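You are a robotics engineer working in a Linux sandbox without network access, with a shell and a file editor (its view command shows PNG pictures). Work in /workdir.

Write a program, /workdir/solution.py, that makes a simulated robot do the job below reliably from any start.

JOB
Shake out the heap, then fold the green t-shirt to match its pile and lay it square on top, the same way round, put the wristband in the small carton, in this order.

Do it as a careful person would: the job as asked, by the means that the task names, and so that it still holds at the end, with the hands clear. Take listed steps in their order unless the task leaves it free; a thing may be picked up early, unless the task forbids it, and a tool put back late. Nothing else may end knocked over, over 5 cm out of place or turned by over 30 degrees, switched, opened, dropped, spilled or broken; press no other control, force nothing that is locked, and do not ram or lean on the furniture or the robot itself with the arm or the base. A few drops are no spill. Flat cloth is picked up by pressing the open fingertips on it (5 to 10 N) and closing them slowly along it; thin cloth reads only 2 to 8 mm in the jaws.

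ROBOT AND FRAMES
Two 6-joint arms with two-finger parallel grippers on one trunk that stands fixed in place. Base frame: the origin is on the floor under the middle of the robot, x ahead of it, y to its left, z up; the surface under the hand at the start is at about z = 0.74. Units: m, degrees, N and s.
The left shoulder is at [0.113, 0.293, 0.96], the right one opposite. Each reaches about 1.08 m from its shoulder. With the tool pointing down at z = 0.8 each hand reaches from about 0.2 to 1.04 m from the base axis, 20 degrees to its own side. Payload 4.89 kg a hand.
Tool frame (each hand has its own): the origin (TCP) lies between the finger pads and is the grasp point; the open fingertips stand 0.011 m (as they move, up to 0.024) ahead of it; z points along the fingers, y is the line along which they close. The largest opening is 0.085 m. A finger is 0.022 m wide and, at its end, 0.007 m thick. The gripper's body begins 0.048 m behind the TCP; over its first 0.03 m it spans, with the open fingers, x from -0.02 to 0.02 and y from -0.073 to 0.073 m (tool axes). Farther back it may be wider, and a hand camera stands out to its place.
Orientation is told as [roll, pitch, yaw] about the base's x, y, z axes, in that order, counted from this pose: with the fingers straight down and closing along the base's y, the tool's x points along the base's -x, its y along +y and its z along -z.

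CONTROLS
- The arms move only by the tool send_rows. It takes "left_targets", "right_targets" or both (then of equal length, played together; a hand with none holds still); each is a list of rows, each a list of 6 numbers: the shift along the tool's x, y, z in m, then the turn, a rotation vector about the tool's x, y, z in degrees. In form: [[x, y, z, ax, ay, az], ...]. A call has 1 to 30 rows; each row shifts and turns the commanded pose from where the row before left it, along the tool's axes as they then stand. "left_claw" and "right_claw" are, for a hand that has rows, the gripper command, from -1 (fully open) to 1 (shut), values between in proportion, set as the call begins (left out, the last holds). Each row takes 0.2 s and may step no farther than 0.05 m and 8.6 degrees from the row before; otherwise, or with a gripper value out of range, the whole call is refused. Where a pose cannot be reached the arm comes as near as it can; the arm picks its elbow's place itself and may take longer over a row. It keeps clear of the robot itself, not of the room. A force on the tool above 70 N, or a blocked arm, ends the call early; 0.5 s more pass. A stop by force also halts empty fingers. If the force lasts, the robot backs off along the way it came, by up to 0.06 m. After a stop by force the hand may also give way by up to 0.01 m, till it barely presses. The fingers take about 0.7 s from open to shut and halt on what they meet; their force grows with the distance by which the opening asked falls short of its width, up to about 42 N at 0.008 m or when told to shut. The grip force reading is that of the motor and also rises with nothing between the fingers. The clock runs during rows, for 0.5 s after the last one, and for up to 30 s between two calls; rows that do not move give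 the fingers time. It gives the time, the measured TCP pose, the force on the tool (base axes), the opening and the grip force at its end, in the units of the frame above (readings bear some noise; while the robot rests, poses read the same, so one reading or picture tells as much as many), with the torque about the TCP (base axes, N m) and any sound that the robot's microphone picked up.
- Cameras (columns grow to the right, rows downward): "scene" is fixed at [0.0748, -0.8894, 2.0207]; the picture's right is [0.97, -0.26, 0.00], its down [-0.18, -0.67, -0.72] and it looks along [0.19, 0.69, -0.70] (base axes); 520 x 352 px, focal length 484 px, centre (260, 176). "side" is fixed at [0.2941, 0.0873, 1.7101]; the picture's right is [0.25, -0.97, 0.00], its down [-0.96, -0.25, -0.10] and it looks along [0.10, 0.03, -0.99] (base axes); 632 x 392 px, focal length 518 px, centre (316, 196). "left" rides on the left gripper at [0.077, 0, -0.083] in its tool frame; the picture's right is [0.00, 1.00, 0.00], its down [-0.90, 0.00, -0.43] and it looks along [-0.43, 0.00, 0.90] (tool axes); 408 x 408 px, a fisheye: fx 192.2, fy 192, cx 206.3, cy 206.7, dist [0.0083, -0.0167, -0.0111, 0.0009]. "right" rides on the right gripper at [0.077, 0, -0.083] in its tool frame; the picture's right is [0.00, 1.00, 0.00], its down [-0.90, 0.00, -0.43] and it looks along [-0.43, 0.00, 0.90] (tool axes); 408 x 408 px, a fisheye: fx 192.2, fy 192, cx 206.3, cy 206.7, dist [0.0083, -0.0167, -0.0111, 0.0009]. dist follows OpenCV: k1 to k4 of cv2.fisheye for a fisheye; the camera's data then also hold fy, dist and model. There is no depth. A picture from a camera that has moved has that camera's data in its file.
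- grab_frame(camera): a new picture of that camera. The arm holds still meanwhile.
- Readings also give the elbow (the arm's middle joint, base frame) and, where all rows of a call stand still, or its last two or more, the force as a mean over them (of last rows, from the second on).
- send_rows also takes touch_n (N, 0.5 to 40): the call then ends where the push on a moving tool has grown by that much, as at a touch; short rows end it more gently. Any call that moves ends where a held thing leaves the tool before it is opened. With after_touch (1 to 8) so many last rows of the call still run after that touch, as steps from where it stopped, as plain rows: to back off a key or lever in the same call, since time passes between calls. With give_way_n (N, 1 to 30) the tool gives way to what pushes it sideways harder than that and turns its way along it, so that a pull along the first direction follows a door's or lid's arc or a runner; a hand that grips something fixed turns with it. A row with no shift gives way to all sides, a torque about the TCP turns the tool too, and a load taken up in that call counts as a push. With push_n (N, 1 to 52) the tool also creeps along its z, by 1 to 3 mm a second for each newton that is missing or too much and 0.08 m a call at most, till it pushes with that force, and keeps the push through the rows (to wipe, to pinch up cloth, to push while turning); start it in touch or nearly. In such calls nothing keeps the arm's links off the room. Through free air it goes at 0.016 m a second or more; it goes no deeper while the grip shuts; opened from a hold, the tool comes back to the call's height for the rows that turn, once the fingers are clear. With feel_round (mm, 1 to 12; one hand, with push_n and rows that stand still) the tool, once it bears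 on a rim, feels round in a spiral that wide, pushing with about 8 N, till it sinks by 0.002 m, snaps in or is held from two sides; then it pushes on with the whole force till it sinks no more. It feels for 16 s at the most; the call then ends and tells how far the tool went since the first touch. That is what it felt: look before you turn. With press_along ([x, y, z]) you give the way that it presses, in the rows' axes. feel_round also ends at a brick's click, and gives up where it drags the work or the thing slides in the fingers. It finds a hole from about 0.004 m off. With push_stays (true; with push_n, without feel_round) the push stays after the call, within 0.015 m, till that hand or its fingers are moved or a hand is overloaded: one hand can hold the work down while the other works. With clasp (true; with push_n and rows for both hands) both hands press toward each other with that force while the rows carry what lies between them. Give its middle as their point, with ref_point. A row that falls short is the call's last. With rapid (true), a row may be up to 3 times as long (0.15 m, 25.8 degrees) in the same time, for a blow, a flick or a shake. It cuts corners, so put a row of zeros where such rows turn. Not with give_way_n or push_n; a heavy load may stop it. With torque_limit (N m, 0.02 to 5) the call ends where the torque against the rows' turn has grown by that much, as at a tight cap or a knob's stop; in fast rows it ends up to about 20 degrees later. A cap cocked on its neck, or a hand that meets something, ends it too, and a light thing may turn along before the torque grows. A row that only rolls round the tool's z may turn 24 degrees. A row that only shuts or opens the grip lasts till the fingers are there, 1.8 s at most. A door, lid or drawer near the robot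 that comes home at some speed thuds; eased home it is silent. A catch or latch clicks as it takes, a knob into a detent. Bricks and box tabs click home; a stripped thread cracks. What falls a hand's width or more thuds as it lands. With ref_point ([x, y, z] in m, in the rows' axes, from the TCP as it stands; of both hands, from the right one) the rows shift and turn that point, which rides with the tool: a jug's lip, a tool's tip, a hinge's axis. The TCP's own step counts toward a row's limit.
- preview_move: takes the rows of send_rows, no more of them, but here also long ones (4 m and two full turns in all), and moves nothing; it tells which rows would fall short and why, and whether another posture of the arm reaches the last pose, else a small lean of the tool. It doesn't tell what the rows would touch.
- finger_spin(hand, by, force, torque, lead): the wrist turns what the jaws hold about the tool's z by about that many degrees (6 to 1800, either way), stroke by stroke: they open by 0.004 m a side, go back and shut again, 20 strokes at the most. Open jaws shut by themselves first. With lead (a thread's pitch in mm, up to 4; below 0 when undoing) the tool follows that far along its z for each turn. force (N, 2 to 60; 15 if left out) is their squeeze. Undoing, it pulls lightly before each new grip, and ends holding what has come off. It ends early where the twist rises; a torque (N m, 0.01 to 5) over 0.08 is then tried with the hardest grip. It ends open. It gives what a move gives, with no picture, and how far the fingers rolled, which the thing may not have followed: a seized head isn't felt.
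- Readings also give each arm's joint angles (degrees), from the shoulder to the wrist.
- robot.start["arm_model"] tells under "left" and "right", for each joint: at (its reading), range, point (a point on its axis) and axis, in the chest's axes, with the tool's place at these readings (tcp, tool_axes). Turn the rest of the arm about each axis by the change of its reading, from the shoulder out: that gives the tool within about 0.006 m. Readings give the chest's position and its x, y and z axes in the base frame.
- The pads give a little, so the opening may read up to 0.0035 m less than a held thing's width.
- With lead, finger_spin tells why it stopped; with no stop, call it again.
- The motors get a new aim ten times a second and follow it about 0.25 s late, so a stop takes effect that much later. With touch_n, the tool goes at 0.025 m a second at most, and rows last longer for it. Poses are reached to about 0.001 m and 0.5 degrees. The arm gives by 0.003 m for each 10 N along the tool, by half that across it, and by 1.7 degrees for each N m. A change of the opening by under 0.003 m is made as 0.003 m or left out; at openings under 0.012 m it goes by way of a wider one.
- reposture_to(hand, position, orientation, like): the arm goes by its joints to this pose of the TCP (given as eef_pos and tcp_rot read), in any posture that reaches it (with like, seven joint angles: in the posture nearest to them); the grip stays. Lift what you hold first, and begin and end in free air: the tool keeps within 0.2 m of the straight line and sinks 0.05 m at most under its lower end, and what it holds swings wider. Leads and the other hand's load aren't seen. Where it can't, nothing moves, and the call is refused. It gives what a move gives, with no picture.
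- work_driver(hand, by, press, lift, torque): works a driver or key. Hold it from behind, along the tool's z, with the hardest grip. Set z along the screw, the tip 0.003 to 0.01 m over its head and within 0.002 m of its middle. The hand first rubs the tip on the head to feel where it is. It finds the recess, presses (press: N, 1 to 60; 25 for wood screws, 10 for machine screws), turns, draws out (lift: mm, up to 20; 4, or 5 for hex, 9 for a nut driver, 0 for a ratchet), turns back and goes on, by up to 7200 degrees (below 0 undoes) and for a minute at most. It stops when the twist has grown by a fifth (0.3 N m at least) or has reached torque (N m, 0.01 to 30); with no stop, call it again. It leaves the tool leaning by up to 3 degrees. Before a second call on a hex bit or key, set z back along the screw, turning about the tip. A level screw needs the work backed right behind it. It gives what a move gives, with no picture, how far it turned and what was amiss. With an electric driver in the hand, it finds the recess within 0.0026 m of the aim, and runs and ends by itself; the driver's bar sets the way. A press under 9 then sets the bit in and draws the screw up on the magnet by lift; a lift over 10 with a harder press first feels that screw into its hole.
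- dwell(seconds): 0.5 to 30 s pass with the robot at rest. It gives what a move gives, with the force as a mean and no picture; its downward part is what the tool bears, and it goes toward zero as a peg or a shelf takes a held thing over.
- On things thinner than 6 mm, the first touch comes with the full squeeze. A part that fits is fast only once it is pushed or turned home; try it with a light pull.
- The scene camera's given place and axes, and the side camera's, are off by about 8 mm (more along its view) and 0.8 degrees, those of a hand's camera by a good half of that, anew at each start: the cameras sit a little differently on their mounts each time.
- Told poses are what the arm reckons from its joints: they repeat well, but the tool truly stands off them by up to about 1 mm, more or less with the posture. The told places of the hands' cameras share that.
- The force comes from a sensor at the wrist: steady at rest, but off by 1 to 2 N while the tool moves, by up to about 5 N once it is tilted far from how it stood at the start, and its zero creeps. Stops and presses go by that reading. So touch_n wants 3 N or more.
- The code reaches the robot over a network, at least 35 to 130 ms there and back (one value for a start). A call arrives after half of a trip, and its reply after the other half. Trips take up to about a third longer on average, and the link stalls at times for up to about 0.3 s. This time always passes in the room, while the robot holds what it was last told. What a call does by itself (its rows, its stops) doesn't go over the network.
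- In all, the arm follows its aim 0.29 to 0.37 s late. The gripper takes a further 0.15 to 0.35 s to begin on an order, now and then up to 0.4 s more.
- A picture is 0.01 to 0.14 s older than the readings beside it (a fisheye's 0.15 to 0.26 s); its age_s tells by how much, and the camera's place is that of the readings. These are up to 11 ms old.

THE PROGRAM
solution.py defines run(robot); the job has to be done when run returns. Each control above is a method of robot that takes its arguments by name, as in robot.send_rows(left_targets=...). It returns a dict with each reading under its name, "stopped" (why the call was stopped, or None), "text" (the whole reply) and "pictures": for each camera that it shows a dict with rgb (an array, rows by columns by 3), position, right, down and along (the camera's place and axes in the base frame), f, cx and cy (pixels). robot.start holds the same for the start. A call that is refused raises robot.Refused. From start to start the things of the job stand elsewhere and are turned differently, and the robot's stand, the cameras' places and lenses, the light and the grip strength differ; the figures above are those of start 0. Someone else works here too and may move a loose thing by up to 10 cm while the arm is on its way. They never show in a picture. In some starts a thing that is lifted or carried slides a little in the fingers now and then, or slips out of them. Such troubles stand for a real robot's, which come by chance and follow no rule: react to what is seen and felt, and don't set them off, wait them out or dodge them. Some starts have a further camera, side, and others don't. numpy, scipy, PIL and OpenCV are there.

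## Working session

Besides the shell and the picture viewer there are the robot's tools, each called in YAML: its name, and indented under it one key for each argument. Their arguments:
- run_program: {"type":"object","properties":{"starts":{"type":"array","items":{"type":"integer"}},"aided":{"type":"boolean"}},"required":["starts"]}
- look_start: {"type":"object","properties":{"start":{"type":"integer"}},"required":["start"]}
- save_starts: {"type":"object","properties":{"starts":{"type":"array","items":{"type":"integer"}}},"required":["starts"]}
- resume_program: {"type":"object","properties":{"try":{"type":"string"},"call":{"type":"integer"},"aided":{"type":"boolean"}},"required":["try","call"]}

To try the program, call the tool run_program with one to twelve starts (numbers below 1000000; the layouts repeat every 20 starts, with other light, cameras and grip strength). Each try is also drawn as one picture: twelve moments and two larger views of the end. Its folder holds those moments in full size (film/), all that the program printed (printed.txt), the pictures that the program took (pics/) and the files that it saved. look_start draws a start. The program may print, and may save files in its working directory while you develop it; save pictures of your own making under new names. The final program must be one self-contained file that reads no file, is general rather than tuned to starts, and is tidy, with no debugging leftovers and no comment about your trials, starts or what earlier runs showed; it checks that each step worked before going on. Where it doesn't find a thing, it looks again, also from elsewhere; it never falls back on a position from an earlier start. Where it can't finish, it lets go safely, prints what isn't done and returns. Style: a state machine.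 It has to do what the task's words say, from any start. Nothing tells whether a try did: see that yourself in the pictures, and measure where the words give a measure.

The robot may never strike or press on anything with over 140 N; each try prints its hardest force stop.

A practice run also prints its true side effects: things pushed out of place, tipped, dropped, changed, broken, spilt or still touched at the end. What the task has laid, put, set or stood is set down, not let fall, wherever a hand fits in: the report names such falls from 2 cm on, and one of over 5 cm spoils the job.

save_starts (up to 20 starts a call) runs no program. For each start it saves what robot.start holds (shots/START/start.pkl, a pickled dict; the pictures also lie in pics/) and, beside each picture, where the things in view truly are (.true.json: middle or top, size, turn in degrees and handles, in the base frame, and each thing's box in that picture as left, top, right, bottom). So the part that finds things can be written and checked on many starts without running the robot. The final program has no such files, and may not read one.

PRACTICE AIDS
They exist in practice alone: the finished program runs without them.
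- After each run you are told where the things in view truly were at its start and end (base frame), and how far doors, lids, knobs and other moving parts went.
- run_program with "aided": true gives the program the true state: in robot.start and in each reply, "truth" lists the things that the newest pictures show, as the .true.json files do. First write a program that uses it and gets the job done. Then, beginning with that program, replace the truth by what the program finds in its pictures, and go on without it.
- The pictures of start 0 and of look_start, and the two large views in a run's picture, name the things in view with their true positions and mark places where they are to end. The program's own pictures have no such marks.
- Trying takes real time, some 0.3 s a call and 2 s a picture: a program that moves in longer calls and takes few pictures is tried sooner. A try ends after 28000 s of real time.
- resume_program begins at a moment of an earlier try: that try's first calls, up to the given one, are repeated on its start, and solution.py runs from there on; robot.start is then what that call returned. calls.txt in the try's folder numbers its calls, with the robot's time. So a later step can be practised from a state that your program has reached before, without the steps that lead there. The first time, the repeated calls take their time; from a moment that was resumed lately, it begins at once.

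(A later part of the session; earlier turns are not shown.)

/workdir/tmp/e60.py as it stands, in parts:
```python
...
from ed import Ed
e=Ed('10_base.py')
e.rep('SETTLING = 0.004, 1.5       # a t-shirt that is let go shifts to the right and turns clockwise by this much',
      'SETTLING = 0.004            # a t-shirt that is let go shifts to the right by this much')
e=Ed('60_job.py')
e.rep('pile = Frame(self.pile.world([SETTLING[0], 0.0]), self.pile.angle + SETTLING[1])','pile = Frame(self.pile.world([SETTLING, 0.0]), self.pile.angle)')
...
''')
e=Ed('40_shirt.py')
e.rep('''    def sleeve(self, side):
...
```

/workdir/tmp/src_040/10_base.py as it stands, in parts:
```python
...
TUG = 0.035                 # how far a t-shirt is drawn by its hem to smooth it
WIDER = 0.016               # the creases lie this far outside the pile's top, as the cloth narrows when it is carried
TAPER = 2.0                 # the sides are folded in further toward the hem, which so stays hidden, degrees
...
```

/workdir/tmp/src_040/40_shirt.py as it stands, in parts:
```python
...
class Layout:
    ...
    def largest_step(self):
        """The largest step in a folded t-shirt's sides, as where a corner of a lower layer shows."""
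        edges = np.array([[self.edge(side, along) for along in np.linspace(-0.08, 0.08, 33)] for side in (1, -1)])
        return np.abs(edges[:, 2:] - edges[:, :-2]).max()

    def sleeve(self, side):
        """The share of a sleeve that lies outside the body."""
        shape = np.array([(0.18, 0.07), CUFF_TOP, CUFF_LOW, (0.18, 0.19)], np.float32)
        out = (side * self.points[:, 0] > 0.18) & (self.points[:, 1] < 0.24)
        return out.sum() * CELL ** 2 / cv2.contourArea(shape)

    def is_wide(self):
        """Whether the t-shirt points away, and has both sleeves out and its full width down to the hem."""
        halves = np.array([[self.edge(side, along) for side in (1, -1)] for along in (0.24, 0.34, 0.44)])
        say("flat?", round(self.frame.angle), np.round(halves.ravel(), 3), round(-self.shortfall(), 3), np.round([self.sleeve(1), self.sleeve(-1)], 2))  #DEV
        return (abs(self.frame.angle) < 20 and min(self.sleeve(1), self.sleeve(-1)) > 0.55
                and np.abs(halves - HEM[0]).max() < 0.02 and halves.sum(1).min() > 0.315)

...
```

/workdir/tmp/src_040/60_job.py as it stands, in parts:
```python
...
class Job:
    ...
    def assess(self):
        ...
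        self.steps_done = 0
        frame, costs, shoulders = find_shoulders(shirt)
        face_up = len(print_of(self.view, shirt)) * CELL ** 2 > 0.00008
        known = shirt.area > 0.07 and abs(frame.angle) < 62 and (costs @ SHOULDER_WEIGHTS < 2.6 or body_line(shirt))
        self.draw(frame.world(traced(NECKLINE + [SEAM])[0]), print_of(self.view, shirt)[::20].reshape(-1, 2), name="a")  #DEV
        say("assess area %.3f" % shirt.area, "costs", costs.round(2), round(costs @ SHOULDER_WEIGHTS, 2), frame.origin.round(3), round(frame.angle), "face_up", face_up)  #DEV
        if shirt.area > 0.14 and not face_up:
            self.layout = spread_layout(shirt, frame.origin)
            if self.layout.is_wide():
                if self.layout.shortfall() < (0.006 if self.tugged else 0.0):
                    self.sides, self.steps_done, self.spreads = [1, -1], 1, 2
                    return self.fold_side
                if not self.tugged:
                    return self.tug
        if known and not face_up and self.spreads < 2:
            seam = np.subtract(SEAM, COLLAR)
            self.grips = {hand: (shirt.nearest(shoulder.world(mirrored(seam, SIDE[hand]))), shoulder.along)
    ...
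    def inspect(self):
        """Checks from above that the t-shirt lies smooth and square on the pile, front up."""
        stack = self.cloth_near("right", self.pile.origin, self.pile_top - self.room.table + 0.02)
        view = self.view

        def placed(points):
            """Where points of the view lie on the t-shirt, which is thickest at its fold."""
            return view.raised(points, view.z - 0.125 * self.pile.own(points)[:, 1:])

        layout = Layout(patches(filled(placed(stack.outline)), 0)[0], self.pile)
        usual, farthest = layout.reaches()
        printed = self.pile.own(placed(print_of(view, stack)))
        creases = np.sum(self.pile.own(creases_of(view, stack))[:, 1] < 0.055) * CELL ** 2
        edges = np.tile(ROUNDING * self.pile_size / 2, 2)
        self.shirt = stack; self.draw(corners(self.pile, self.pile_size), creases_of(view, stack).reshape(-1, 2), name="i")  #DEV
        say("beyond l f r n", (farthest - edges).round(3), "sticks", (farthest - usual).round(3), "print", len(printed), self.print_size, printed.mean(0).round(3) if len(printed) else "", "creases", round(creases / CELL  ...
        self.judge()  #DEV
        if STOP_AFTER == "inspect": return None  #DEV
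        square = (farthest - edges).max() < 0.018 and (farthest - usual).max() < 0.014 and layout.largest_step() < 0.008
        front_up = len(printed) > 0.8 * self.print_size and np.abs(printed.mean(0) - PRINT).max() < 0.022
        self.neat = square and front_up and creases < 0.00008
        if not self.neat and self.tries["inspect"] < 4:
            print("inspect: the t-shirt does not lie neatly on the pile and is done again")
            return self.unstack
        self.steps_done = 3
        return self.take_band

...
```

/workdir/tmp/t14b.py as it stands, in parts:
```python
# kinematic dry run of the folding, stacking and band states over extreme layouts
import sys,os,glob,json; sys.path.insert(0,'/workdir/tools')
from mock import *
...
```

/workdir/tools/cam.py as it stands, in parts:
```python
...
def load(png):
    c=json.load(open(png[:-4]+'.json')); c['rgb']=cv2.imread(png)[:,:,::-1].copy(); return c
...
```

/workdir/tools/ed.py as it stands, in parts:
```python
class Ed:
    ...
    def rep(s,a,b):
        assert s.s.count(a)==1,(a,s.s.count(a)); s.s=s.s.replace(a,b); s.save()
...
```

```bash
cd /workdir; for d in runs/038_* runs/037_* runs/034_*; do grep -h "TRUE pile\|^beyond\|^package" $d/log.txt | tail -3 | cut -c1-230 | sed "s|^|${d: -3} |"; done 2>/dev/null | head -90; python - <<'EOF'
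import json,glob
t=json.load(open(sorted(glob.glob('/workdir/shots/3/**/*.true.json',recursive=True))[0]))
print(json.dumps(t)[:1800])
EOF
```

```text
160 package [ 0.432 -0.04 ] -3.7 [0.223 0.238] 0.906
160 beyond l f r n [-0.     0.009 -0.006  0.012] sticks [0.002 0.01  0.002 0.004] print 958 949 [ 0.008 -0.032] creases 0
160 TRUE pile [0.445, -0.455, 0.771] -8.0 centre [4, -21] corners [[-96, -117], [-93, 108], [86, 118], [109, -127]] neck [8, 116] z 0.798 0.821 0.783 own [[48, 55], [-55, 55], [30, 18], [-23, 30]]
161 package [ 0.429 -0.031] -5.1 [0.23  0.236] 0.913
161 beyond l f r n [0.007 0.006 0.002 0.007] sticks [0.006 0.006 0.003 0.006] print 954 935 [-0.005 -0.027] creases 0
161 TRUE pile [0.425, -0.43, 0.771] 15.0 centre [0, -14] corners [[105, -113], [-108, -107], [-95, 114], [104, 102]] neck [-3, 120] z 0.798 0.819 0.783 own [[46, 73], [-68, 56], [29, 34], [-9, 42]]
162 package [ 0.451 -0.026] -2.7 [0.221 0.241] 0.919
162 beyond l f r n [ 0.014  0.014 -0.006  0.009] sticks [0.008 0.01  0.001 0.003] print 897 950 [-0.003 -0.022] creases 0
162 TRUE pile [0.474, -0.447, 0.771] 9.0 centre [4, -12] corners [[98, -121], [-98, -114], [-89, 120], [113, 103]] neck [12, 124] z 0.797 0.822 0.78 own [[47, 74], [-57, 78], [-4, 21], [-10, 23]]
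163 package [ 0.468 -0.09 ] 4.0 [0.219 0.242] 0.911
163 beyond l f r n [-0.002  0.01   0.     0.008] sticks [0.004 0.007 0.002 0.003] print 1024 947 [ 0.014 -0.025] creases 5
163 TRUE pile [0.39, -0.433, 0.771] -1.0 centre [-5, -8] corners [[92, -113], [-93, -107], [-102, 121], [98, 115]] neck [8, 129] z 0.798 0.823 0.772 own [[67, 79], [-46, 70], [-40, 40], [-36, 55]]
165 package [ 0.431 -0.064] -2.5 [0.228 0.241] 0.902
165 beyond l f r n [-0.004  0.013  0.006  0.01 ] sticks [0.007 0.004 0.007 0.001] print 1070 978 [-0.004 -0.022] creases 0
165 TRUE pile [0.363, -0.447, 0.771] 7.0 centre [-4, -13] corners [[101, -109], [-100, -113], [-110, 116], [81, 120]] neck [-18, 132] z 0.798 0.825 0.772 own [[59, 66], [-54, 47], [-30, 25], [-9, 57]]
170 package [ 0.43  -0.073] 5.9 [0.229 0.233] 0.917
170 beyond l f r n [-0.009  0.005  0.006  0.006] sticks [0.002 0.008 0.008 0.004] print 1076 949 [ 0.01  -0.031] creases 3
170 TRUE pile [0.411, -0.461, 0.771] 6.0 centre [-6, -13] corners [[90, -122], [-107, -108], [-114, 107], [91, 105]] neck [1, 118] z 0.797 0.822 0.783 own [[41, 81], [-21, 78], [11, 49], [-39, 34]]
173 package [0.493 0.049] -0.4 [0.228 0.232] 0.908
173 beyond l f r n [-0.003  0.011 -0.003  0.014] sticks [0.003 0.01  0.003 0.01 ] print 1109 1003 [ 0.011 -0.034] creases 0
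173 TRUE pile [0.447, -0.336, 0.771] -4.0 centre [0, -15] corners [[-94, -113], [-95, 110], [85, 114], [94, -128]] neck [7, 122] z 0.797 0.821 0.783 own [[47, 63], [-39, 74], [15, 31], [-15, 45]]
174 package [ 0.42 -0.06] 4.5 [0.226 0.237] 0.936
174 beyond l f r n [0.004 0.007 0.002 0.01 ] sticks [0.005 0.008 0.001 0.003] print 897 928 [ 0.01  -0.026] creases 7
174 TRUE pile [0.439, -0.42, 0.771] -7.0 centre [-3, -15] corners [[-103, -121], [-110, 108], [100, 108], [98, -125]] neck [-1, 117] z 0.797 0.824 0.783 own [[58, 65], [-53, 57], [-32, 7], [-8, 29]]
175 package [ 0.426 -0.033] -3.7 [0.226 0.241] 0.889
175 beyond l f r n [ 0.002  0.011 -0.004  0.006] sticks [0.007 0.006 0.002 0.002] print 905 954 [ 0.   -0.02] creases 4
175 TRUE pile [0.365, -0.432, 0.771] -5.0 centre [0, -8] corners [[-95, -115], [-94, 122], [102, 119], [101, -108]] neck [-14, 129] z 0.797 0.822 0.771 own [[37, 60], [-54, 79], [-5, 48], [20, 24]]
177 package [ 0.421 -0.078] 2.8 [0.24  0.238] 0.875
177 beyond l f r n [ 0.011  0.008 -0.004  0.007] sticks [0.009 0.011 0.004 0.004] print 977 937 [ 0.008 -0.033] creases 4
177 TRUE pile [0.35, -0.429, 0.771] 3.0 centre [3, -18] corners [[99, -126], [-105, -116], [-93, 116], [108, 90]] neck [9, 118] z 0.796 0.819 0.783 own [[66, 70], [-40, 74], [-50, 30], [4, 4]]
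179 package [ 0.419 -0.059] 0.9 [0.238 0.238] 0.885
179 beyond l f r n [ 0.007  0.007 -0.001  0.008] sticks [0.007 0.011 0.002 0.003] print 931 956 [-0.002 -0.03 ] creases 0
179 TRUE pile [0.43, -0.462, 0.771] -5.0 centre [0, -13] corners [[-99, -120], [-100, 117], [102, 94], [98, -119]] neck [9, 118] z 0.795 0.82 0.783 own [[38, 80], [-48, 72], [-18, 38], [26, 6]]
232 package [ 0.409 -0.029] -4.0 [0.229 0.24 ] 0.896
232 beyond l f r n [ 0.015 -0.003 -0.001  0.011] sticks [0.008 0.003 0.003 0.006] print 992 918 [ 0.003 -0.036] creases 0
232 TRUE pile [0.415, -0.44, 0.771] 2.0 centre [4, -18] corners [[106, -125], [-108, -119], [-88, 102], [115, 87]] neck [9, 107] z 0.794 0.819 0.784 own [[70, 62], [-39, 89], [32, 20], [-13, 40]]
140 package [ 0.429 -0.031] -2.0 [0.21  0.237] 0.934
140 beyond l f r n [0.001 0.005 0.005 0.008] sticks [0.007 0.008 0.006 0.003] print 947 955 [-0.012 -0.03 ] creases 0
140 TRUE pile [0.446, -0.455, 0.771] -8.0 centre [-3, -18] corners [[-97, -122], [-108, 105], [84, 114], [93, -117]] neck [-25, 114] z 0.798 0.825 0.783 own [[71, 71], [-47, 58], [37, 21], [-31, 49]]
141 package [ 0.412 -0.035] 5.2 [0.218 0.239] 0.93
141 beyond l f r n [-0.007  0.004  0.006  0.01 ] sticks [0.004 0.008 0.003 0.005] print 1017 976 [-0.008 -0.037] creases 0
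141 TRUE pile [0.425, -0.43, 0.771] 15.0 centre [-6, -17] corners [[98, -118], [-99, -130], [-116, 104], [93, 93]] neck [-6, 113] z 0.796 0.821 0.783 own [[41, 79], [-44, 73], [1, 44], [9, 26]]
144 package [ 0.426 -0.053] 1.7 [0.208 0.237] 0.925
144 beyond l f r n [-0.004  0.008  0.004  0.004] sticks [0.004 0.006 0.003 0.002] print 1094 979 [-0.005 -0.033] creases 0
144 TRUE pile [0.402, -0.443, 0.771] 0.0 centre [-6, -13] corners [[96, -117], [-104, -120], [-106, 112], [84, 114]] neck [-16, 125] z 0.796 0.818 0.777 own [[54, 62], [-42, 82], [24, 32], [-33, 39]]
146 package [ 0.416 -0.024] -4.6 [0.222 0.241] 0.907
146 beyond l f r n [-0.007 -0.006  0.001  0.013] sticks [0.004 0.005 0.005 0.005] print 966 987 [-0.004 -0.04 ] creases 0
146 TRUE pile [0.409, -0.452, 0.771] 7.0 centre [-5, -21] corners [[97, -121], [-97, -124], [-105, 93], [94, 102]] neck [-19, 105] z 0.797 0.824 0.783 own [[24, 66], [-73, 63], [9, 29], [-10, 1]]
148 package [ 0.424 -0.064] 1.0 [0.232 0.246] 0.9
148 beyond l f r n [-0.008  0.015  0.017  0.004] sticks [0.002 0.009 0.009 0.002] print 949 972 [-0.003 -0.026] creases 0
148 TRUE pile [0.404, -0.455, 0.771] -3.0 centre [-9, -10] corners [[-89, -120], [-118, 106], [86, 125], [98, -111]] neck [-26, 127] z 0.796 0.818 0.782 own [[52, 69], [-84, 60], [-2, 35], [-28, 35]]
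150 package [ 0.423 -0.043] 0.7 [0.224 0.246] 0.917
150 beyond l f r n [-0.006  0.007 -0.003  0.011] sticks [0.004 0.007 0.002 0.002] print 994 944 [-0.001 -0.025] creases 0
150 TRUE pile [0.411, -0.461, 0.771] 7.0 centre [-2, -16] corners [[103, -110], [-98, -127], [-99, 105], [91, 113]] neck [-9, 119] z 0.797 0.82 0.783 own [[55, 65], [-37, 50], [-4, 50], [30, 29]]
151 package [ 0.424 -0.091] 0.8 [0.217 0.24 ] 0.927
151 beyond l f r n [-0.01   0.015  0.012  0.005] sticks [0.003 0.008 0.006 0.003] print 992 909 [ 0.008 -0.024] creases 21
151 TRUE pile [0.404, -0.451, 0.771] -1.0 centre [-8, -12] corners [[-90, -119], [-119, 101], [84, 120], [96, -117]] neck [-3, 129] z 0.795 0.817 0.78 own [[48, 68], [-56, 55], [-51, 41], [-56, 49]]
152 package [ 0.425 -0.036] -7.4 [0.221 0.237] 0.928
152 beyond l f r n [-0.001  0.004 -0.001  0.01 ] sticks [0.003 0.007 0.002 0.002] print 967 943 [-0.005 -0.038] creases 0
152 TRUE pile [0.414, -0.441, 0.771] 2.0 centre [-1, -19] corners [[105, -117], [-103, -125], [-96, 105], [97, 114]] neck [-23, 115] z 0.796 0.821 0.783 own [[34, 56], [-43, 60], [15, 15], [-9, 45]]
153 package [0.455 0.085] 1.0 [0.229 0.243] 0.898
153 beyond l f r n [-0.002  0.003  0.005  0.016] sticks [0.008 0.005 0.002 0.006] print 1078 1025 [-0.017 -0.039] creases 0
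153 TRUE pile [0.447, -0.336, 0.771] -4.0 centre [-5, -18] corners [[-105, -126], [-109, 106], [88, 99], [99, -119]] neck [-10, 116] z 0.797 0.823 0.783 own [[34, 57], [-52, 62], [13, 34], [-2, 35]]
154 package [ 0.42  -0.028] -2.4 [0.217 0.235] 0.935
154 beyond l f r n [-0.009  0.005  0.007  0.01 ] sticks [0.004 0.006 0.004 0.006] print 989 959 [-0.001 -0.024] creases 0
154 TRUE pile [0.439, -0.42, 0.771] -7.0 centre [-8, -14] corners [[-103, -123], [-116, 101], [65, 123], [101, -113]] neck [-24, 117] z 0.796 0.818 0.785 own [[38, 61], [-67, 78], [-1, 21], [19, 44]]
156 package [ 0.421 -0.049] 6.6 [0.22  0.236] 0.933
156 beyond l f r n [0.001 0.008 0.006 0.005] sticks [0.008 0.011 0.003 0.002] print 986 972 [-0.001 -0.038] creases 0
156 TRUE pile [0.418, -0.432, 0.771] 16.0 centre [-4, -14] corners [[98, -111], [-108, -117], [-119, 101], [101, 89]] neck [-1, 117] z 0.795 0.819 0.783 own [[48, 87], [-32, 74], [10, 31], [-33, 13]]
157 package [ 0.421 -0.073] 0.6 [0.223 0.233] 0.945
157 beyond l f r n [-0.     0.011  0.002  0.001] sticks [0.004 0.005 0.001 0.005] print 1053 985 [ 0.011 -0.023] creases 0
157 TRUE pile [0.35, -0.429, 0.771] 3.0 centre [-6, -3] corners [[100, -106], [-111, -108], [-102, 123], [99, 114]] neck [-2, 127] z 0.797 0.818 0.773 own [[55, 99], [-51, 87], [-71, 44], [-7, 10]]
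{"time_s": 0.0, "things": [{"name": "green t-shirt", "centre": [0.475, -0.042, 0.777], "corners": [[0.368, -0.044, 0.743], [0.495, -0.141, 0.754], [0.572, -0.041, 0.806], [0.453, 0.083, 0.75]], "top_z": 0.859, "own_corners": [[0.487, -0.11, 0.742], [0.457, -0.065, 0.742], [0.465, 0.069, 0.741], [0.538, -0.056, 0.745]], "lies_open": 0.16, "neck": [0.482, -0.008, 0.797], "box": [41, 120, 115, 210]}, {"name": "wristband", "centre": [0.331, 0.339, 0.765], "size": [0.055, 0.052, 0.05], "yaw": -94.0, "tilt": 0, "foot_top_z": [0.74, 0.79], "box": [204, 82, 232, 110]}, {"name": "band carton", "top": [0.493, 0.296, 0.744], "size": [0.114, 0.094], "yaw": -70.0}, {"name": "small carton", "centre": [0.493, 0.296, 0.765], "size": [0.12, 0.1, 0.05], "yaw": -70.0, "tilt": 0, "foot_top_z": [0.74, 0.79], "box": [162, 139, 231, 202]}]}
```

```bash
cd /workdir; cat > tmp/e61.py <<'EOF'
import sys; sys.path.insert(0,'/workdir/tools')
from ed import Ed
e=Ed('10_base.py')
e.rep('WIDER = 0.016  ','WIDER = 0.018  ')
e=Ed('40_shirt.py')
e.rep('''    def is_wide(self):
        """Whether the t-shirt points away, and has both sleeves out and its full width down to the hem."""
''','''    def is_wide(self, share):
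        """Whether the t-shirt points away, and has that share of each sleeve out and its full width down to the hem."""
''')
e.rep('min(self.sleeve(1), self.sleeve(-1)) > 0.55','min(self.sleeve(1), self.sleeve(-1)) > share')
e=Ed('60_job.py')
e.rep('if self.layout.is_wide():','if self.layout.is_wide(0.8 if self.tries["spread"] < 10 else 0.55):')
e.rep('''        square = (farthest - edges).max() < 0.018 and (farthest - usual).max() < 0.014 and layout.largest_step() < 0.008
''','''        matches = (farthest - edges).max() < 0.018 and np.abs((usual - edges).reshape(2, 2).sum(0)).max() < 0.02
        square = (farthest - usual).max() < 0.014 and layout.largest_step() < 0.0065
''')
e.rep('self.neat = square and front_up and creases < 0.00008','self.neat = matches and square and front_up and creases < 0.00008')
EOF
python tmp/e61.py; python tools/build.py dev tmp/devbuild.py; (timeout 500 python tmp/t14b.py 2>&1 | cut -c1-200 | tail -15); python tools/build.py final; grep -n "DEV\|say(\|pickle" solution.py; awk 'length>120' solution.py
diff tmp/final_040.py solution.py
```

```text
1428 lines
[np.float64(0.01)] (23, 4, [0.56, 0.01, 1.15]) 0.18 -0.04 (0.35, -0.429) 3 0 ok ["hands ('left', 'right') 45", "hands ('right', 'left') 45", 'lean 30']
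[np.float64(0.01)] (23, 4, [0.56, 0.01, 1.15]) 0.18 -0.04 (0.363, -0.447) 7 0 ok ["hands ('left', 'right') 45", "hands ('right', 'left') 45", 'lean 25']
[np.float64(0.008)] (23, 4, [0.56, 0.01, 1.15]) 0.23 -0.045 (0.41, -0.46) 7 0 ok ["hands ('left', 'right') 45", "hands ('right', 'left') 45", 'lean 10']
[np.float64(0.01)] (23, 4, [0.56, 0.01, 1.15]) 0.18 -0.04 (0.365, -0.44) -5 0 ok ["hands ('left', 'right') 45", "hands ('right', 'left') 45", 'lean 20']
[np.float64(0.01)] (23, 4, [0.56, 0.01, 1.15]) 0.18 -0.04 (0.365, -0.44) 10 0 ok ["hands ('left', 'right') 45", "hands ('right', 'left') 45", 'lean 25']
[np.float64(0.013)] (23, 4, [0.56, 0.04, 1.15]) 0.23 -0.01 (0.44, -0.42) 26 0 ok ["hands ('left', 'right') 45", "hands ('right', 'left') 45", 'lean 5']
[np.float64(0.01)] (23, 4, [0.56, 0.01, 1.15]) 0.23 -0.04 (0.445, -0.455) -8 0 ok ["hands ('left', 'right') 45", "hands ('right', 'left') 45", 'lean 5']
[np.float64(0.015)] (23, 4, [0.59, 0.01, 1.15]) 0.285 -0.04 (0.475, -0.46) 0 0 ok ["hands ('left', 'right') 45", "hands ('right', 'left') 45", 'lean 5']
[np.float64(0.013)] (35, 4, [0.59, 0.1, 1.15]) 0.285 0.055 (0.475, -0.35) 0 0 ok ["hands ('left', 'right') 45", "hands ('right', 'left') 45", 'lean 5']
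[np.float64(0.02)] (19, 3, [0.48, 0.03, 0.83]) 0.285 0.055 (0.475, -0.35) 0 5 ok ["hands ('left', 'right') 35", "hands ('right', 'left') 45", 'lean 5']
[np.float64(0.012)] (36, 4, [0.59, 0.01, 1.15]) 0.285 -0.04 (0.475, -0.46) 0 -5 ok ["hands ('left', 'right') 45", "hands ('right', 'left') 25", 'lean 5']
1331 lines
37c37
< WIDER = 0.016               # the creases lie this far outside the pile's top, as the cloth narrows when it is carried
---
> WIDER = 0.018               # the creases lie this far outside the pile's top, as the cloth narrows when it is carried
589,590c589,590
<     def is_wide(self):
<         """Whether the t-shirt points away, and has both sleeves out and its full width down to the hem."""
---
>     def is_wide(self, share):
>         """Whether the t-shirt points away, and has that share of each sleeve out and its full width down to the hem."""
592c592
<         return (abs(self.frame.angle) < 20 and min(self.sleeve(1), self.sleeve(-1)) > 0.55
---
>         return (abs(self.frame.angle) < 20 and min(self.sleeve(1), self.sleeve(-1)) > share
1036c1036
<             if self.layout.is_wide():
---
>             if self.layout.is_wide(0.8 if self.tries["spread"] < 10 else 0.55):
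1245c1245,1246
<         square = (farthest - edges).max() < 0.018 and (farthest - usual).max() < 0.014 and layout.largest_step() < 0.008
---
>         matches = (farthest - edges).max() < 0.018 and np.abs((usual - edges).reshape(2, 2).sum(0)).max() < 0.02
>         square = (farthest - usual).max() < 0.014 and layout.largest_step() < 0.0065
1247c1248
<         self.neat = square and front_up and creases < 0.00008
---
>         self.neat = matches and square and front_up and creases < 0.00008
```

```bash
cd /workdir; cat src/20_motion.py src/30_vision.py | grep -v "#DEV"
```

```text
# -------------------------------------------------------------------- motion

class Setback(Exception):
    """A step did not go as planned; the hands let go and the table is looked at anew."""


class Room:
    """What the arms have to keep clear of. The edges are filled in from a picture."""

    def __init__(self):
        self.table = 0.74
        self.near, self.far, self.left = 0.18, 0.98, 0.68

    @property
    def front(self):
        """Where the work is laid out from: the table's near edge, as far as the arms work well there."""
        return max(self.near - 0.015, 0.24)

    def admits(self, balls):
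        x, y, z, radius = balls.T
        under_shelf = (x + radius > self.far - SHELF_DEPTH) & (z + radius > self.table + SHELF_HEIGHT)
        at_wall = (x + radius > self.far) | (y + radius > self.left + 0.015)
        return not np.any(under_shelf | at_wall | (x - radius < -FREE_BEHIND))


class Kinematics:
    """One arm, from the model that the robot gives of itself."""

    def __init__(self, model, chest):
        joints = [k for k, (low, high) in enumerate(model["range"]) if high > low]
        self.home, self.limits, self.points, self.axes = (
            np.array(model[key], float)[joints] for key in ("at", "range", "point", "axis"))
        self.joints = joints
        self.points += chest
        self.tcp, self.tool = np.array(model["tcp"]) + chest, np.array(model["tool_axes"]).T

    def forward(self, angles):
        turns = Rotation.from_rotvec(self.axes * np.radians(angles - self.home)[:, None]).as_matrix()
        axes, shift, points, lines = np.eye(3), np.zeros(3), [], []
        for point, line, step in zip(self.points, self.axes, turns):
            points.append(axes @ point + shift)
            lines.append(axes @ line)
            shift, axes = shift + axes @ (point - step @ point), axes @ step
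        return axes @ self.tcp + shift, axes @ self.tool, np.array(points), np.array(lines)

    def solve(self, position, axes, angles, bends=(12.0, 162.0)):
        """Joint angles for a pose, with the arm neither fully stretched nor fully folded, or None."""
        for _ in range(30):
            tcp, now, points, lines = self.forward(angles)
            error = np.r_[position - tcp, 0.3 * Rotation.from_matrix(axes @ now.T).as_rotvec()]
            if np.linalg.norm(error) < 0.001:
                return angles if bends[0] < angles[2] < bends[1] else None
            rates = np.r_[np.cross(lines, tcp - points).T, 0.3 * lines.T]
            step = np.degrees(rates.T @ np.linalg.solve(rates @ rates.T + 1e-4 * np.eye(6), error))
            angles = np.clip(angles + step * min(1, 30 / np.abs(step).max()), *self.limits.T)
        return None

    def balls(self, angles, spare=0.0):
        """Balls (x, y, z, radius) that cover the arm down to the fingertips, its bulky parts with some to spare."""
        tcp, axes, points, _ = self.forward(angles)
        ahead, side = axes[:, 2], unit((points[1] - points[0]) * [1, 1, 0])
        wrist, elbow = tcp - 0.242 * ahead, points[2] + 0.131 * side
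        links = [(points[1], elbow, 0.055 + spare), (elbow, points[2], 0.062 + spare), (points[2], points[3], 0.045),
                 (points[3] + 0.02 * unit(points[3] - points[4]), points[4], 0.045),
                 (points[4], wrist, 0.045), (wrist - 0.02 * ahead, tcp - 0.1 * ahead, 0.043),
                 (tcp - 0.07 * ahead - 0.035 * axes[:, 1], tcp - 0.07 * ahead + 0.035 * axes[:, 1], 0.025 + spare),
                 (tcp, tcp - 0.07 * ahead, 0.015), (tcp - 0.1 * ahead, tcp - 0.09 * ahead + 0.08 * axes[:, 0], 0.02)]
        share = np.linspace(0, 1, 8)[:, None]
        return np.vstack([np.c_[a + share * (b - a), np.full(8, radius)] for a, b, radius in links])


def descent(poses, height):
    """The stations that come down to poses from that far above them, slowly at the end."""
    return [dict({hand: (position + above * UP, axes) for hand, (position, axes) in poses.items()}, step=step)
            for above, step in ((height, FAST), (0.02, 0.048), (0.0, 0.01))]


class Arms:
    """Both arms, moved by poses (position, axes) in the base frame."""

    def __init__(self, robot, room):
        self.robot, self.room, self.reading = robot, room, robot.start
        model = robot.start["arm_model"]  #FINAL
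        self.arm = {h: Kinematics(model[h], np.array(robot.start["chest position"])) for h in HANDS}
        self.pose = {h: self.measured(h) for h in HANDS}
        self.gripping, self.settled = set(), True
        self.camera_error = {h: np.zeros(3) for h in HANDS}     # in the tool's axes

    def measured(self, hand):
        axes = Rotation.from_euler("xyz", self.reading[hand + "_tcp_rot"], degrees=True).as_matrix()
        return np.array(self.reading[hand + "_eef_pos"], float), axes @ TOOL_DOWN

    def position(self, hand):
        return self.pose[hand][0]

    def axes(self, hand):
        return self.pose[hand][1]

    def opening(self, hand):
        return self.reading[hand + "_gripper_width"]

    def force(self, hand):
        return np.array(self.reading[hand + "_contact_force"], float)

    def angles(self, hand):
        return np.array(self.reading[hand + "_joint angles"], float)[self.arm[hand].joints]

    def holds(self, hand):
        return hand in self.gripping and self.opening(hand) > 0.00015

    def admits(self, hand, pose):
        angles = self.arm[hand].solve(*pose, self.arm[hand].home * [0, 1, 1, 1, 1, 0], bends=(20.0, 157.0))
        return angles is not None and self.room.admits(self.arm[hand].balls(angles))

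    def eased(self, hand, position, axes, way=None, headroom=(0.0,)):
        """The pose, leant about the fingertips as far as reach and room ask: along way, else toward the left wall."""
        for way in (self.outward(hand, position) if way is None else way, heading(90)):
            for lean in sorted(range(-30, 61, 5), key=lambda lean: abs(lean - 1)):
                tilted = leant(axes, way, lean)
                place = position + TIP * (axes - tilted)[:, 2]
                if all(self.admits(hand, (place + above * UP, tilted)) for above in headroom):
                    return place, tilted
        return position, axes

    def outward(self, hand, point):
        return unit(np.asarray(point)[:2] - self.arm[hand].points[0, :2])

    def plan(self, stations, step, turn_step):
        """One pose for each row and hand. A station names poses by hand, and may set step or rows."""
        paths = {h: [self.pose[h]] for h in HANDS if any(h in station for station in stations)}
        for station in stations:
            legs = {}
            for hand, path in paths.items():
                position, axes = station.get(hand, path[-1])
                legs[hand] = position - path[-1][0], Rotation.from_matrix(path[-1][1].T @ axes).as_rotvec()
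            rows = int(np.ceil(max([station.get("rows", 1)] + [
                max(np.linalg.norm(shift) / station.get("step", step), np.degrees(np.linalg.norm(spin)) / turn_step)
                for shift, spin in legs.values()])))
            for hand, (shift, spin) in legs.items():
                position, axes = paths[hand][-1]
                paths[hand] += [(position + shift * k / rows, axes @ Rotation.from_rotvec(spin * k / rows).as_matrix())
                                for k in range(1, rows + 1)]
        return paths

    def objection(self, paths, margin=0.005):
        """Why the paths can't be gone, or None."""
        angles = {h: self.angles(h) for h in HANDS}
        for k in range(1, len(next(iter(paths.values())))):
            for hand, path in paths.items():
                angles[hand] = self.arm[hand].solve(*path[k], angles[hand])
                if angles[hand] is None:
                    return f"the {hand} hand can't reach {np.round(path[k][0], 2)}"
                if not self.room.admits(self.arm[hand].balls(angles[hand])):
                    return f"the {hand} arm would meet the room at {np.round(path[k][0], 2)}"
            a, b = (self.arm[hand].balls(angles[hand], spare=0.016) for hand in HANDS)
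            if (np.linalg.norm(a[:, None, :3] - b[None, :, :3], axis=2) - a[:, None, 3] - b[None, :, 3]).min() < margin:
                return "the arms would meet"
        return None

    def can(self, *stations, margin=0.005):
        return self.objection(self.plan(stations, 0.05, 12.0), margin) is None

    def move(self, *stations, step=0.048, jaws=None, **options):
        """Goes through the stations. True if it was stopped by the touch that was asked for."""
        rapid = max(station.get("step", step) for station in stations) > 0.05
        paths = self.plan(stations, step, 16.0 if rapid else 8.4)
        objection = self.objection(paths)
        if objection:
            raise Setback(objection)
        if rapid:
            options["rapid"] = True
        for hand, opening in (jaws or {}).items():
            options[hand + "_claw"] = 1 - 2 * opening / MAX_OPENING
        for first in range(0, len(next(iter(paths.values()))) - 1, 30):
            pieces = {hand: path[first:first + 31] for hand, path in paths.items()}
            rows = {hand + "_targets": [[*map(float, a.T @ (q - p)),
                                         *map(float, Rotation.from_matrix(a.T @ b).as_rotvec(degrees=True))]
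                                        for (p, a), (q, b) in zip(piece, piece[1:])]
                    for hand, piece in pieces.items()}
            try:
                self.reading, self.settled = self.robot.send_rows(**rows, **options), False
            except self.robot.Refused as refusal:
                raise Setback(str(refusal)) from refusal
            self.pose.update({hand: piece[-1] for hand, piece in pieces.items()})
            stop = self.reading["stopped"]
            short = any(np.linalg.norm(self.measured(h)[0] - self.position(h)) > 0.02 for h in pieces)
            if stop or short:
                self.pose.update({hand: self.measured(hand) for hand in pieces})
                if "touch_n" in options and stop:
                    return True
                raise Setback(stop or "an arm fell short")
        return False

    def set_jaws(self, hands, opening, gripping=False):
        self.gripping = self.gripping | set(hands) if gripping else self.gripping - set(hands)
        self.move({hand: self.pose[hand] for hand in hands}, jaws={hand: opening for hand in hands})

    def shifted(self, hands, by):
        return {hand: self.eased(hand, self.position(hand) + by, self.axes(hand)) for hand in hands}

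    def settle(self):
        """Lets the arms come to rest, and draws the poses that the rows add up to toward the measured ones."""
        self.reading, self.settled = self.robot.dwell(seconds=0.5), True
        for hand, (position, axes) in self.pose.items():
            place, turned = self.measured(hand)
            spin = Rotation.from_rotvec(TRUST * Rotation.from_matrix(axes.T @ turned).as_rotvec())
            self.pose[hand] = position + TRUST * (place - position), axes @ spin.as_matrix()

    def picture(self, hand):
        """A picture from a hand's camera, once the arm has come to rest."""
        if not self.settled:
            self.settle()
        reply = self.robot.grab_frame(camera=hand)
        camera = reply["pictures"][hand]
        return dict(camera, position=camera["position"] - self.axes(hand) @ self.camera_error[hand])



# -------------------------------------------------------------------- vision

CELL = 0.002
X_FAR, X_NEAR, Y_LEFT, Y_RIGHT = 1.14, 0.12, 0.72, -0.82
GRID = np.stack(np.meshgrid(np.arange(X_FAR, X_NEAR, -CELL), np.arange(Y_LEFT, Y_RIGHT, -CELL),
                            indexing="ij"), -1).astype(np.float32)
RING = 0.035 * np.array([heading(angle) for angle in range(0, 360, 10)])


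def to_cell(points):
    points = np.asarray(points, float)
    return np.stack([(Y_LEFT - points[..., 1]) / CELL, (X_FAR - points[..., 0]) / CELL], -1)


def from_cell(cells):
    cells = np.asarray(cells, float)
    return np.stack([X_FAR - cells[..., 1] * CELL, Y_LEFT - cells[..., 0] * CELL], -1)


def sample(image, points):
    cells = to_cell(points)
    return ndimage.map_coordinates(image, [cells[..., 1], cells[..., 0]], order=1, mode="nearest")


def filled(polygon):
    mask = np.zeros(GRID.shape[:2], np.uint8)
    cv2.fillPoly(mask, [np.round(to_cell(polygon) * 16).astype(np.int32)], 1, shift=4)
    return mask > 0


def disc(radius):
    size = 2 * int(round(radius / CELL)) + 1
    return cv2.getStructuringElement(cv2.MORPH_ELLIPSE, (size, size))


def grown(mask, by):
    grow = cv2.dilate if by > 0 else cv2.erode
    return grow(mask.astype(np.uint8), disc(abs(by))) > 0


def patches(mask, least_area):
    """The connected parts of a mask, holes filled, largest first."""
    contours, _ = cv2.findContours(mask.astype(np.uint8), cv2.RETR_EXTERNAL, cv2.CHAIN_APPROX_NONE)
    contours = [c for c in contours if cv2.contourArea(c) * CELL ** 2 >= least_area]
    return [Patch(c) for c in sorted(contours, key=cv2.contourArea, reverse=True)]


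class Patch:
    """A region of the table, as a mask and as an outline."""

    def __init__(self, contour):
        mask = np.zeros(GRID.shape[:2], np.uint8)
        cv2.drawContours(mask, [contour], -1, 1, cv2.FILLED)
        self.mask = mask > 0
        self.points = GRID[self.mask].astype(float)
        self.area = len(self.points) * CELL ** 2
        self.centre = self.points.mean(0)
        line = ndimage.gaussian_filter1d(from_cell(contour[:, 0]), 1.0, axis=0, mode="wrap")
        self.outline = resample(np.vstack([line, line[:1]]), 0.003)[:-1]
        self._distance = None

    def distance(self, points):
        """Signed distance to the outline, negative inside."""
        if self._distance is None:
            inside = self.mask.astype(np.uint8)
            field = (cv2.distanceTransform(1 - inside, cv2.DIST_L2, 5)
                     - cv2.distanceTransform(inside, cv2.DIST_L2, 5))
            self._distance = cv2.GaussianBlur((field - 0.5 * np.sign(field)) * CELL, (0, 0), 0.8)
        return sample(self._distance, points)

    def inward(self, point, reach=0.035):
        """The direction from a point of the outline into the region."""
        near = self.points[np.linalg.norm(self.points - point, axis=1) < reach]
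        return unit((near.mean(0) if len(near) else self.centre) - point)

    def nearest(self, point):
        return self.outline[np.argmin(np.linalg.norm(self.outline - point, axis=1))]


def project(camera, points):
    """Picture columns and rows of points of the base frame, and whether they are in view."""
    axes = np.array([camera["right"], camera["down"], camera["along"]], np.float32)
    x, y, z = np.moveaxis((points - np.asarray(camera["position"], np.float32)) @ axes.T, -1, 0)
    radius = np.hypot(x, y) + 1e-9
    angle = np.arctan2(radius, z)
    k1, k2, k3, k4 = (float(k) for k in camera["dist"])
    square = angle * angle
    scale = angle * (1 + square * (k1 + square * (k2 + square * (k3 + square * k4)))) / radius
    return camera["cx"] + camera["f"] * scale * x, camera["cy"] + camera["fy"] * scale * y, angle < 1.07


def mount_error(camera, tips, axes):
    """How much higher a hand's camera is told than it sits, from how far apart the open fingertips seem to it."""
    step, gap = 0.0002, 0.0
    for side in (1, -1):
        lines = (tips + np.linspace(-0.016, 0.016, 17)[:, None, None] * axes[:, 0]
                 + side * step * np.arange(300)[:, None] * axes[:, 1])
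        column, row, _ = project(camera, lines)
        grey = ndimage.map_coordinates(np.mean(camera["rgb"], 2), [row, column], order=1)
        light = grey > 0.6 * np.median(grey[:, :100], axis=1, keepdims=True)
        gap += step * np.sort(np.cumprod(light, axis=1).sum(1))[2]
    return (tips - camera["position"]) @ axes[:, 2] * (1 - MAX_OPENING / max(gap, step))


class TopView:
    """A hand camera's picture, drawn from straight above on a level plane."""

    def __init__(self, camera, z):
        self.eye, self.z = np.asarray(camera["position"], float), z
        column, row, self.seen = project(camera, np.dstack([GRID, np.full(GRID.shape[:2], z, np.float32)]))
        picture = np.asarray(camera["rgb"], np.float32)
        self.rgb = cv2.remap(picture, column.astype(np.float32), row.astype(np.float32), cv2.INTER_LINEAR)
        self.rgb *= self.seen[..., None]
        colours = self.rgb[::6, ::6][self.seen[::6, ::6]]
        pale = colours[np.ptp(colours, axis=1) < 0.35 * colours.max(1)]
        bright = pale[pale.sum(1) >= np.percentile(pale.sum(1), 40)]
        self.colour = cv2.GaussianBlur(self.rgb / np.median(bright, axis=0).astype(np.float32), (0, 0), 0.7)
        self.red, self.green, self.blue = np.moveaxis(self.colour, -1, 0)

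    def cloth(self):
        tint = (self.green - self.red) / (self.green + 0.04)
        mask = (tint > 0.22) & (self.green - self.blue > 0.1 * self.green + 0.01) & (self.green > 0.07)
        return cv2.morphologyEx(mask.astype(np.uint8), cv2.MORPH_OPEN, disc(CELL)) > 0

    def raised(self, points, z):
        """Where points of this view truly lie if they are at the height z."""
        return self.eye[:2] + (np.asarray(points) - self.eye[:2]) * (self.eye[2] - z) / (self.eye[2] - self.z)

    def lowered(self, points, z):
        """Where points at the height z show in this view."""
        return self.eye[:2] + (np.asarray(points) - self.eye[:2]) * (self.eye[2] - self.z) / (self.eye[2] - z)

    def behind(self, centre, radius):
        """The part of this view that a ball hides."""
        rays = np.dstack([GRID, np.full(GRID.shape[:2], self.z)]) - self.eye
        return np.linalg.norm(np.cross(rays, centre - self.eye), axis=2) < radius * np.linalg.norm(rays, axis=2)
```

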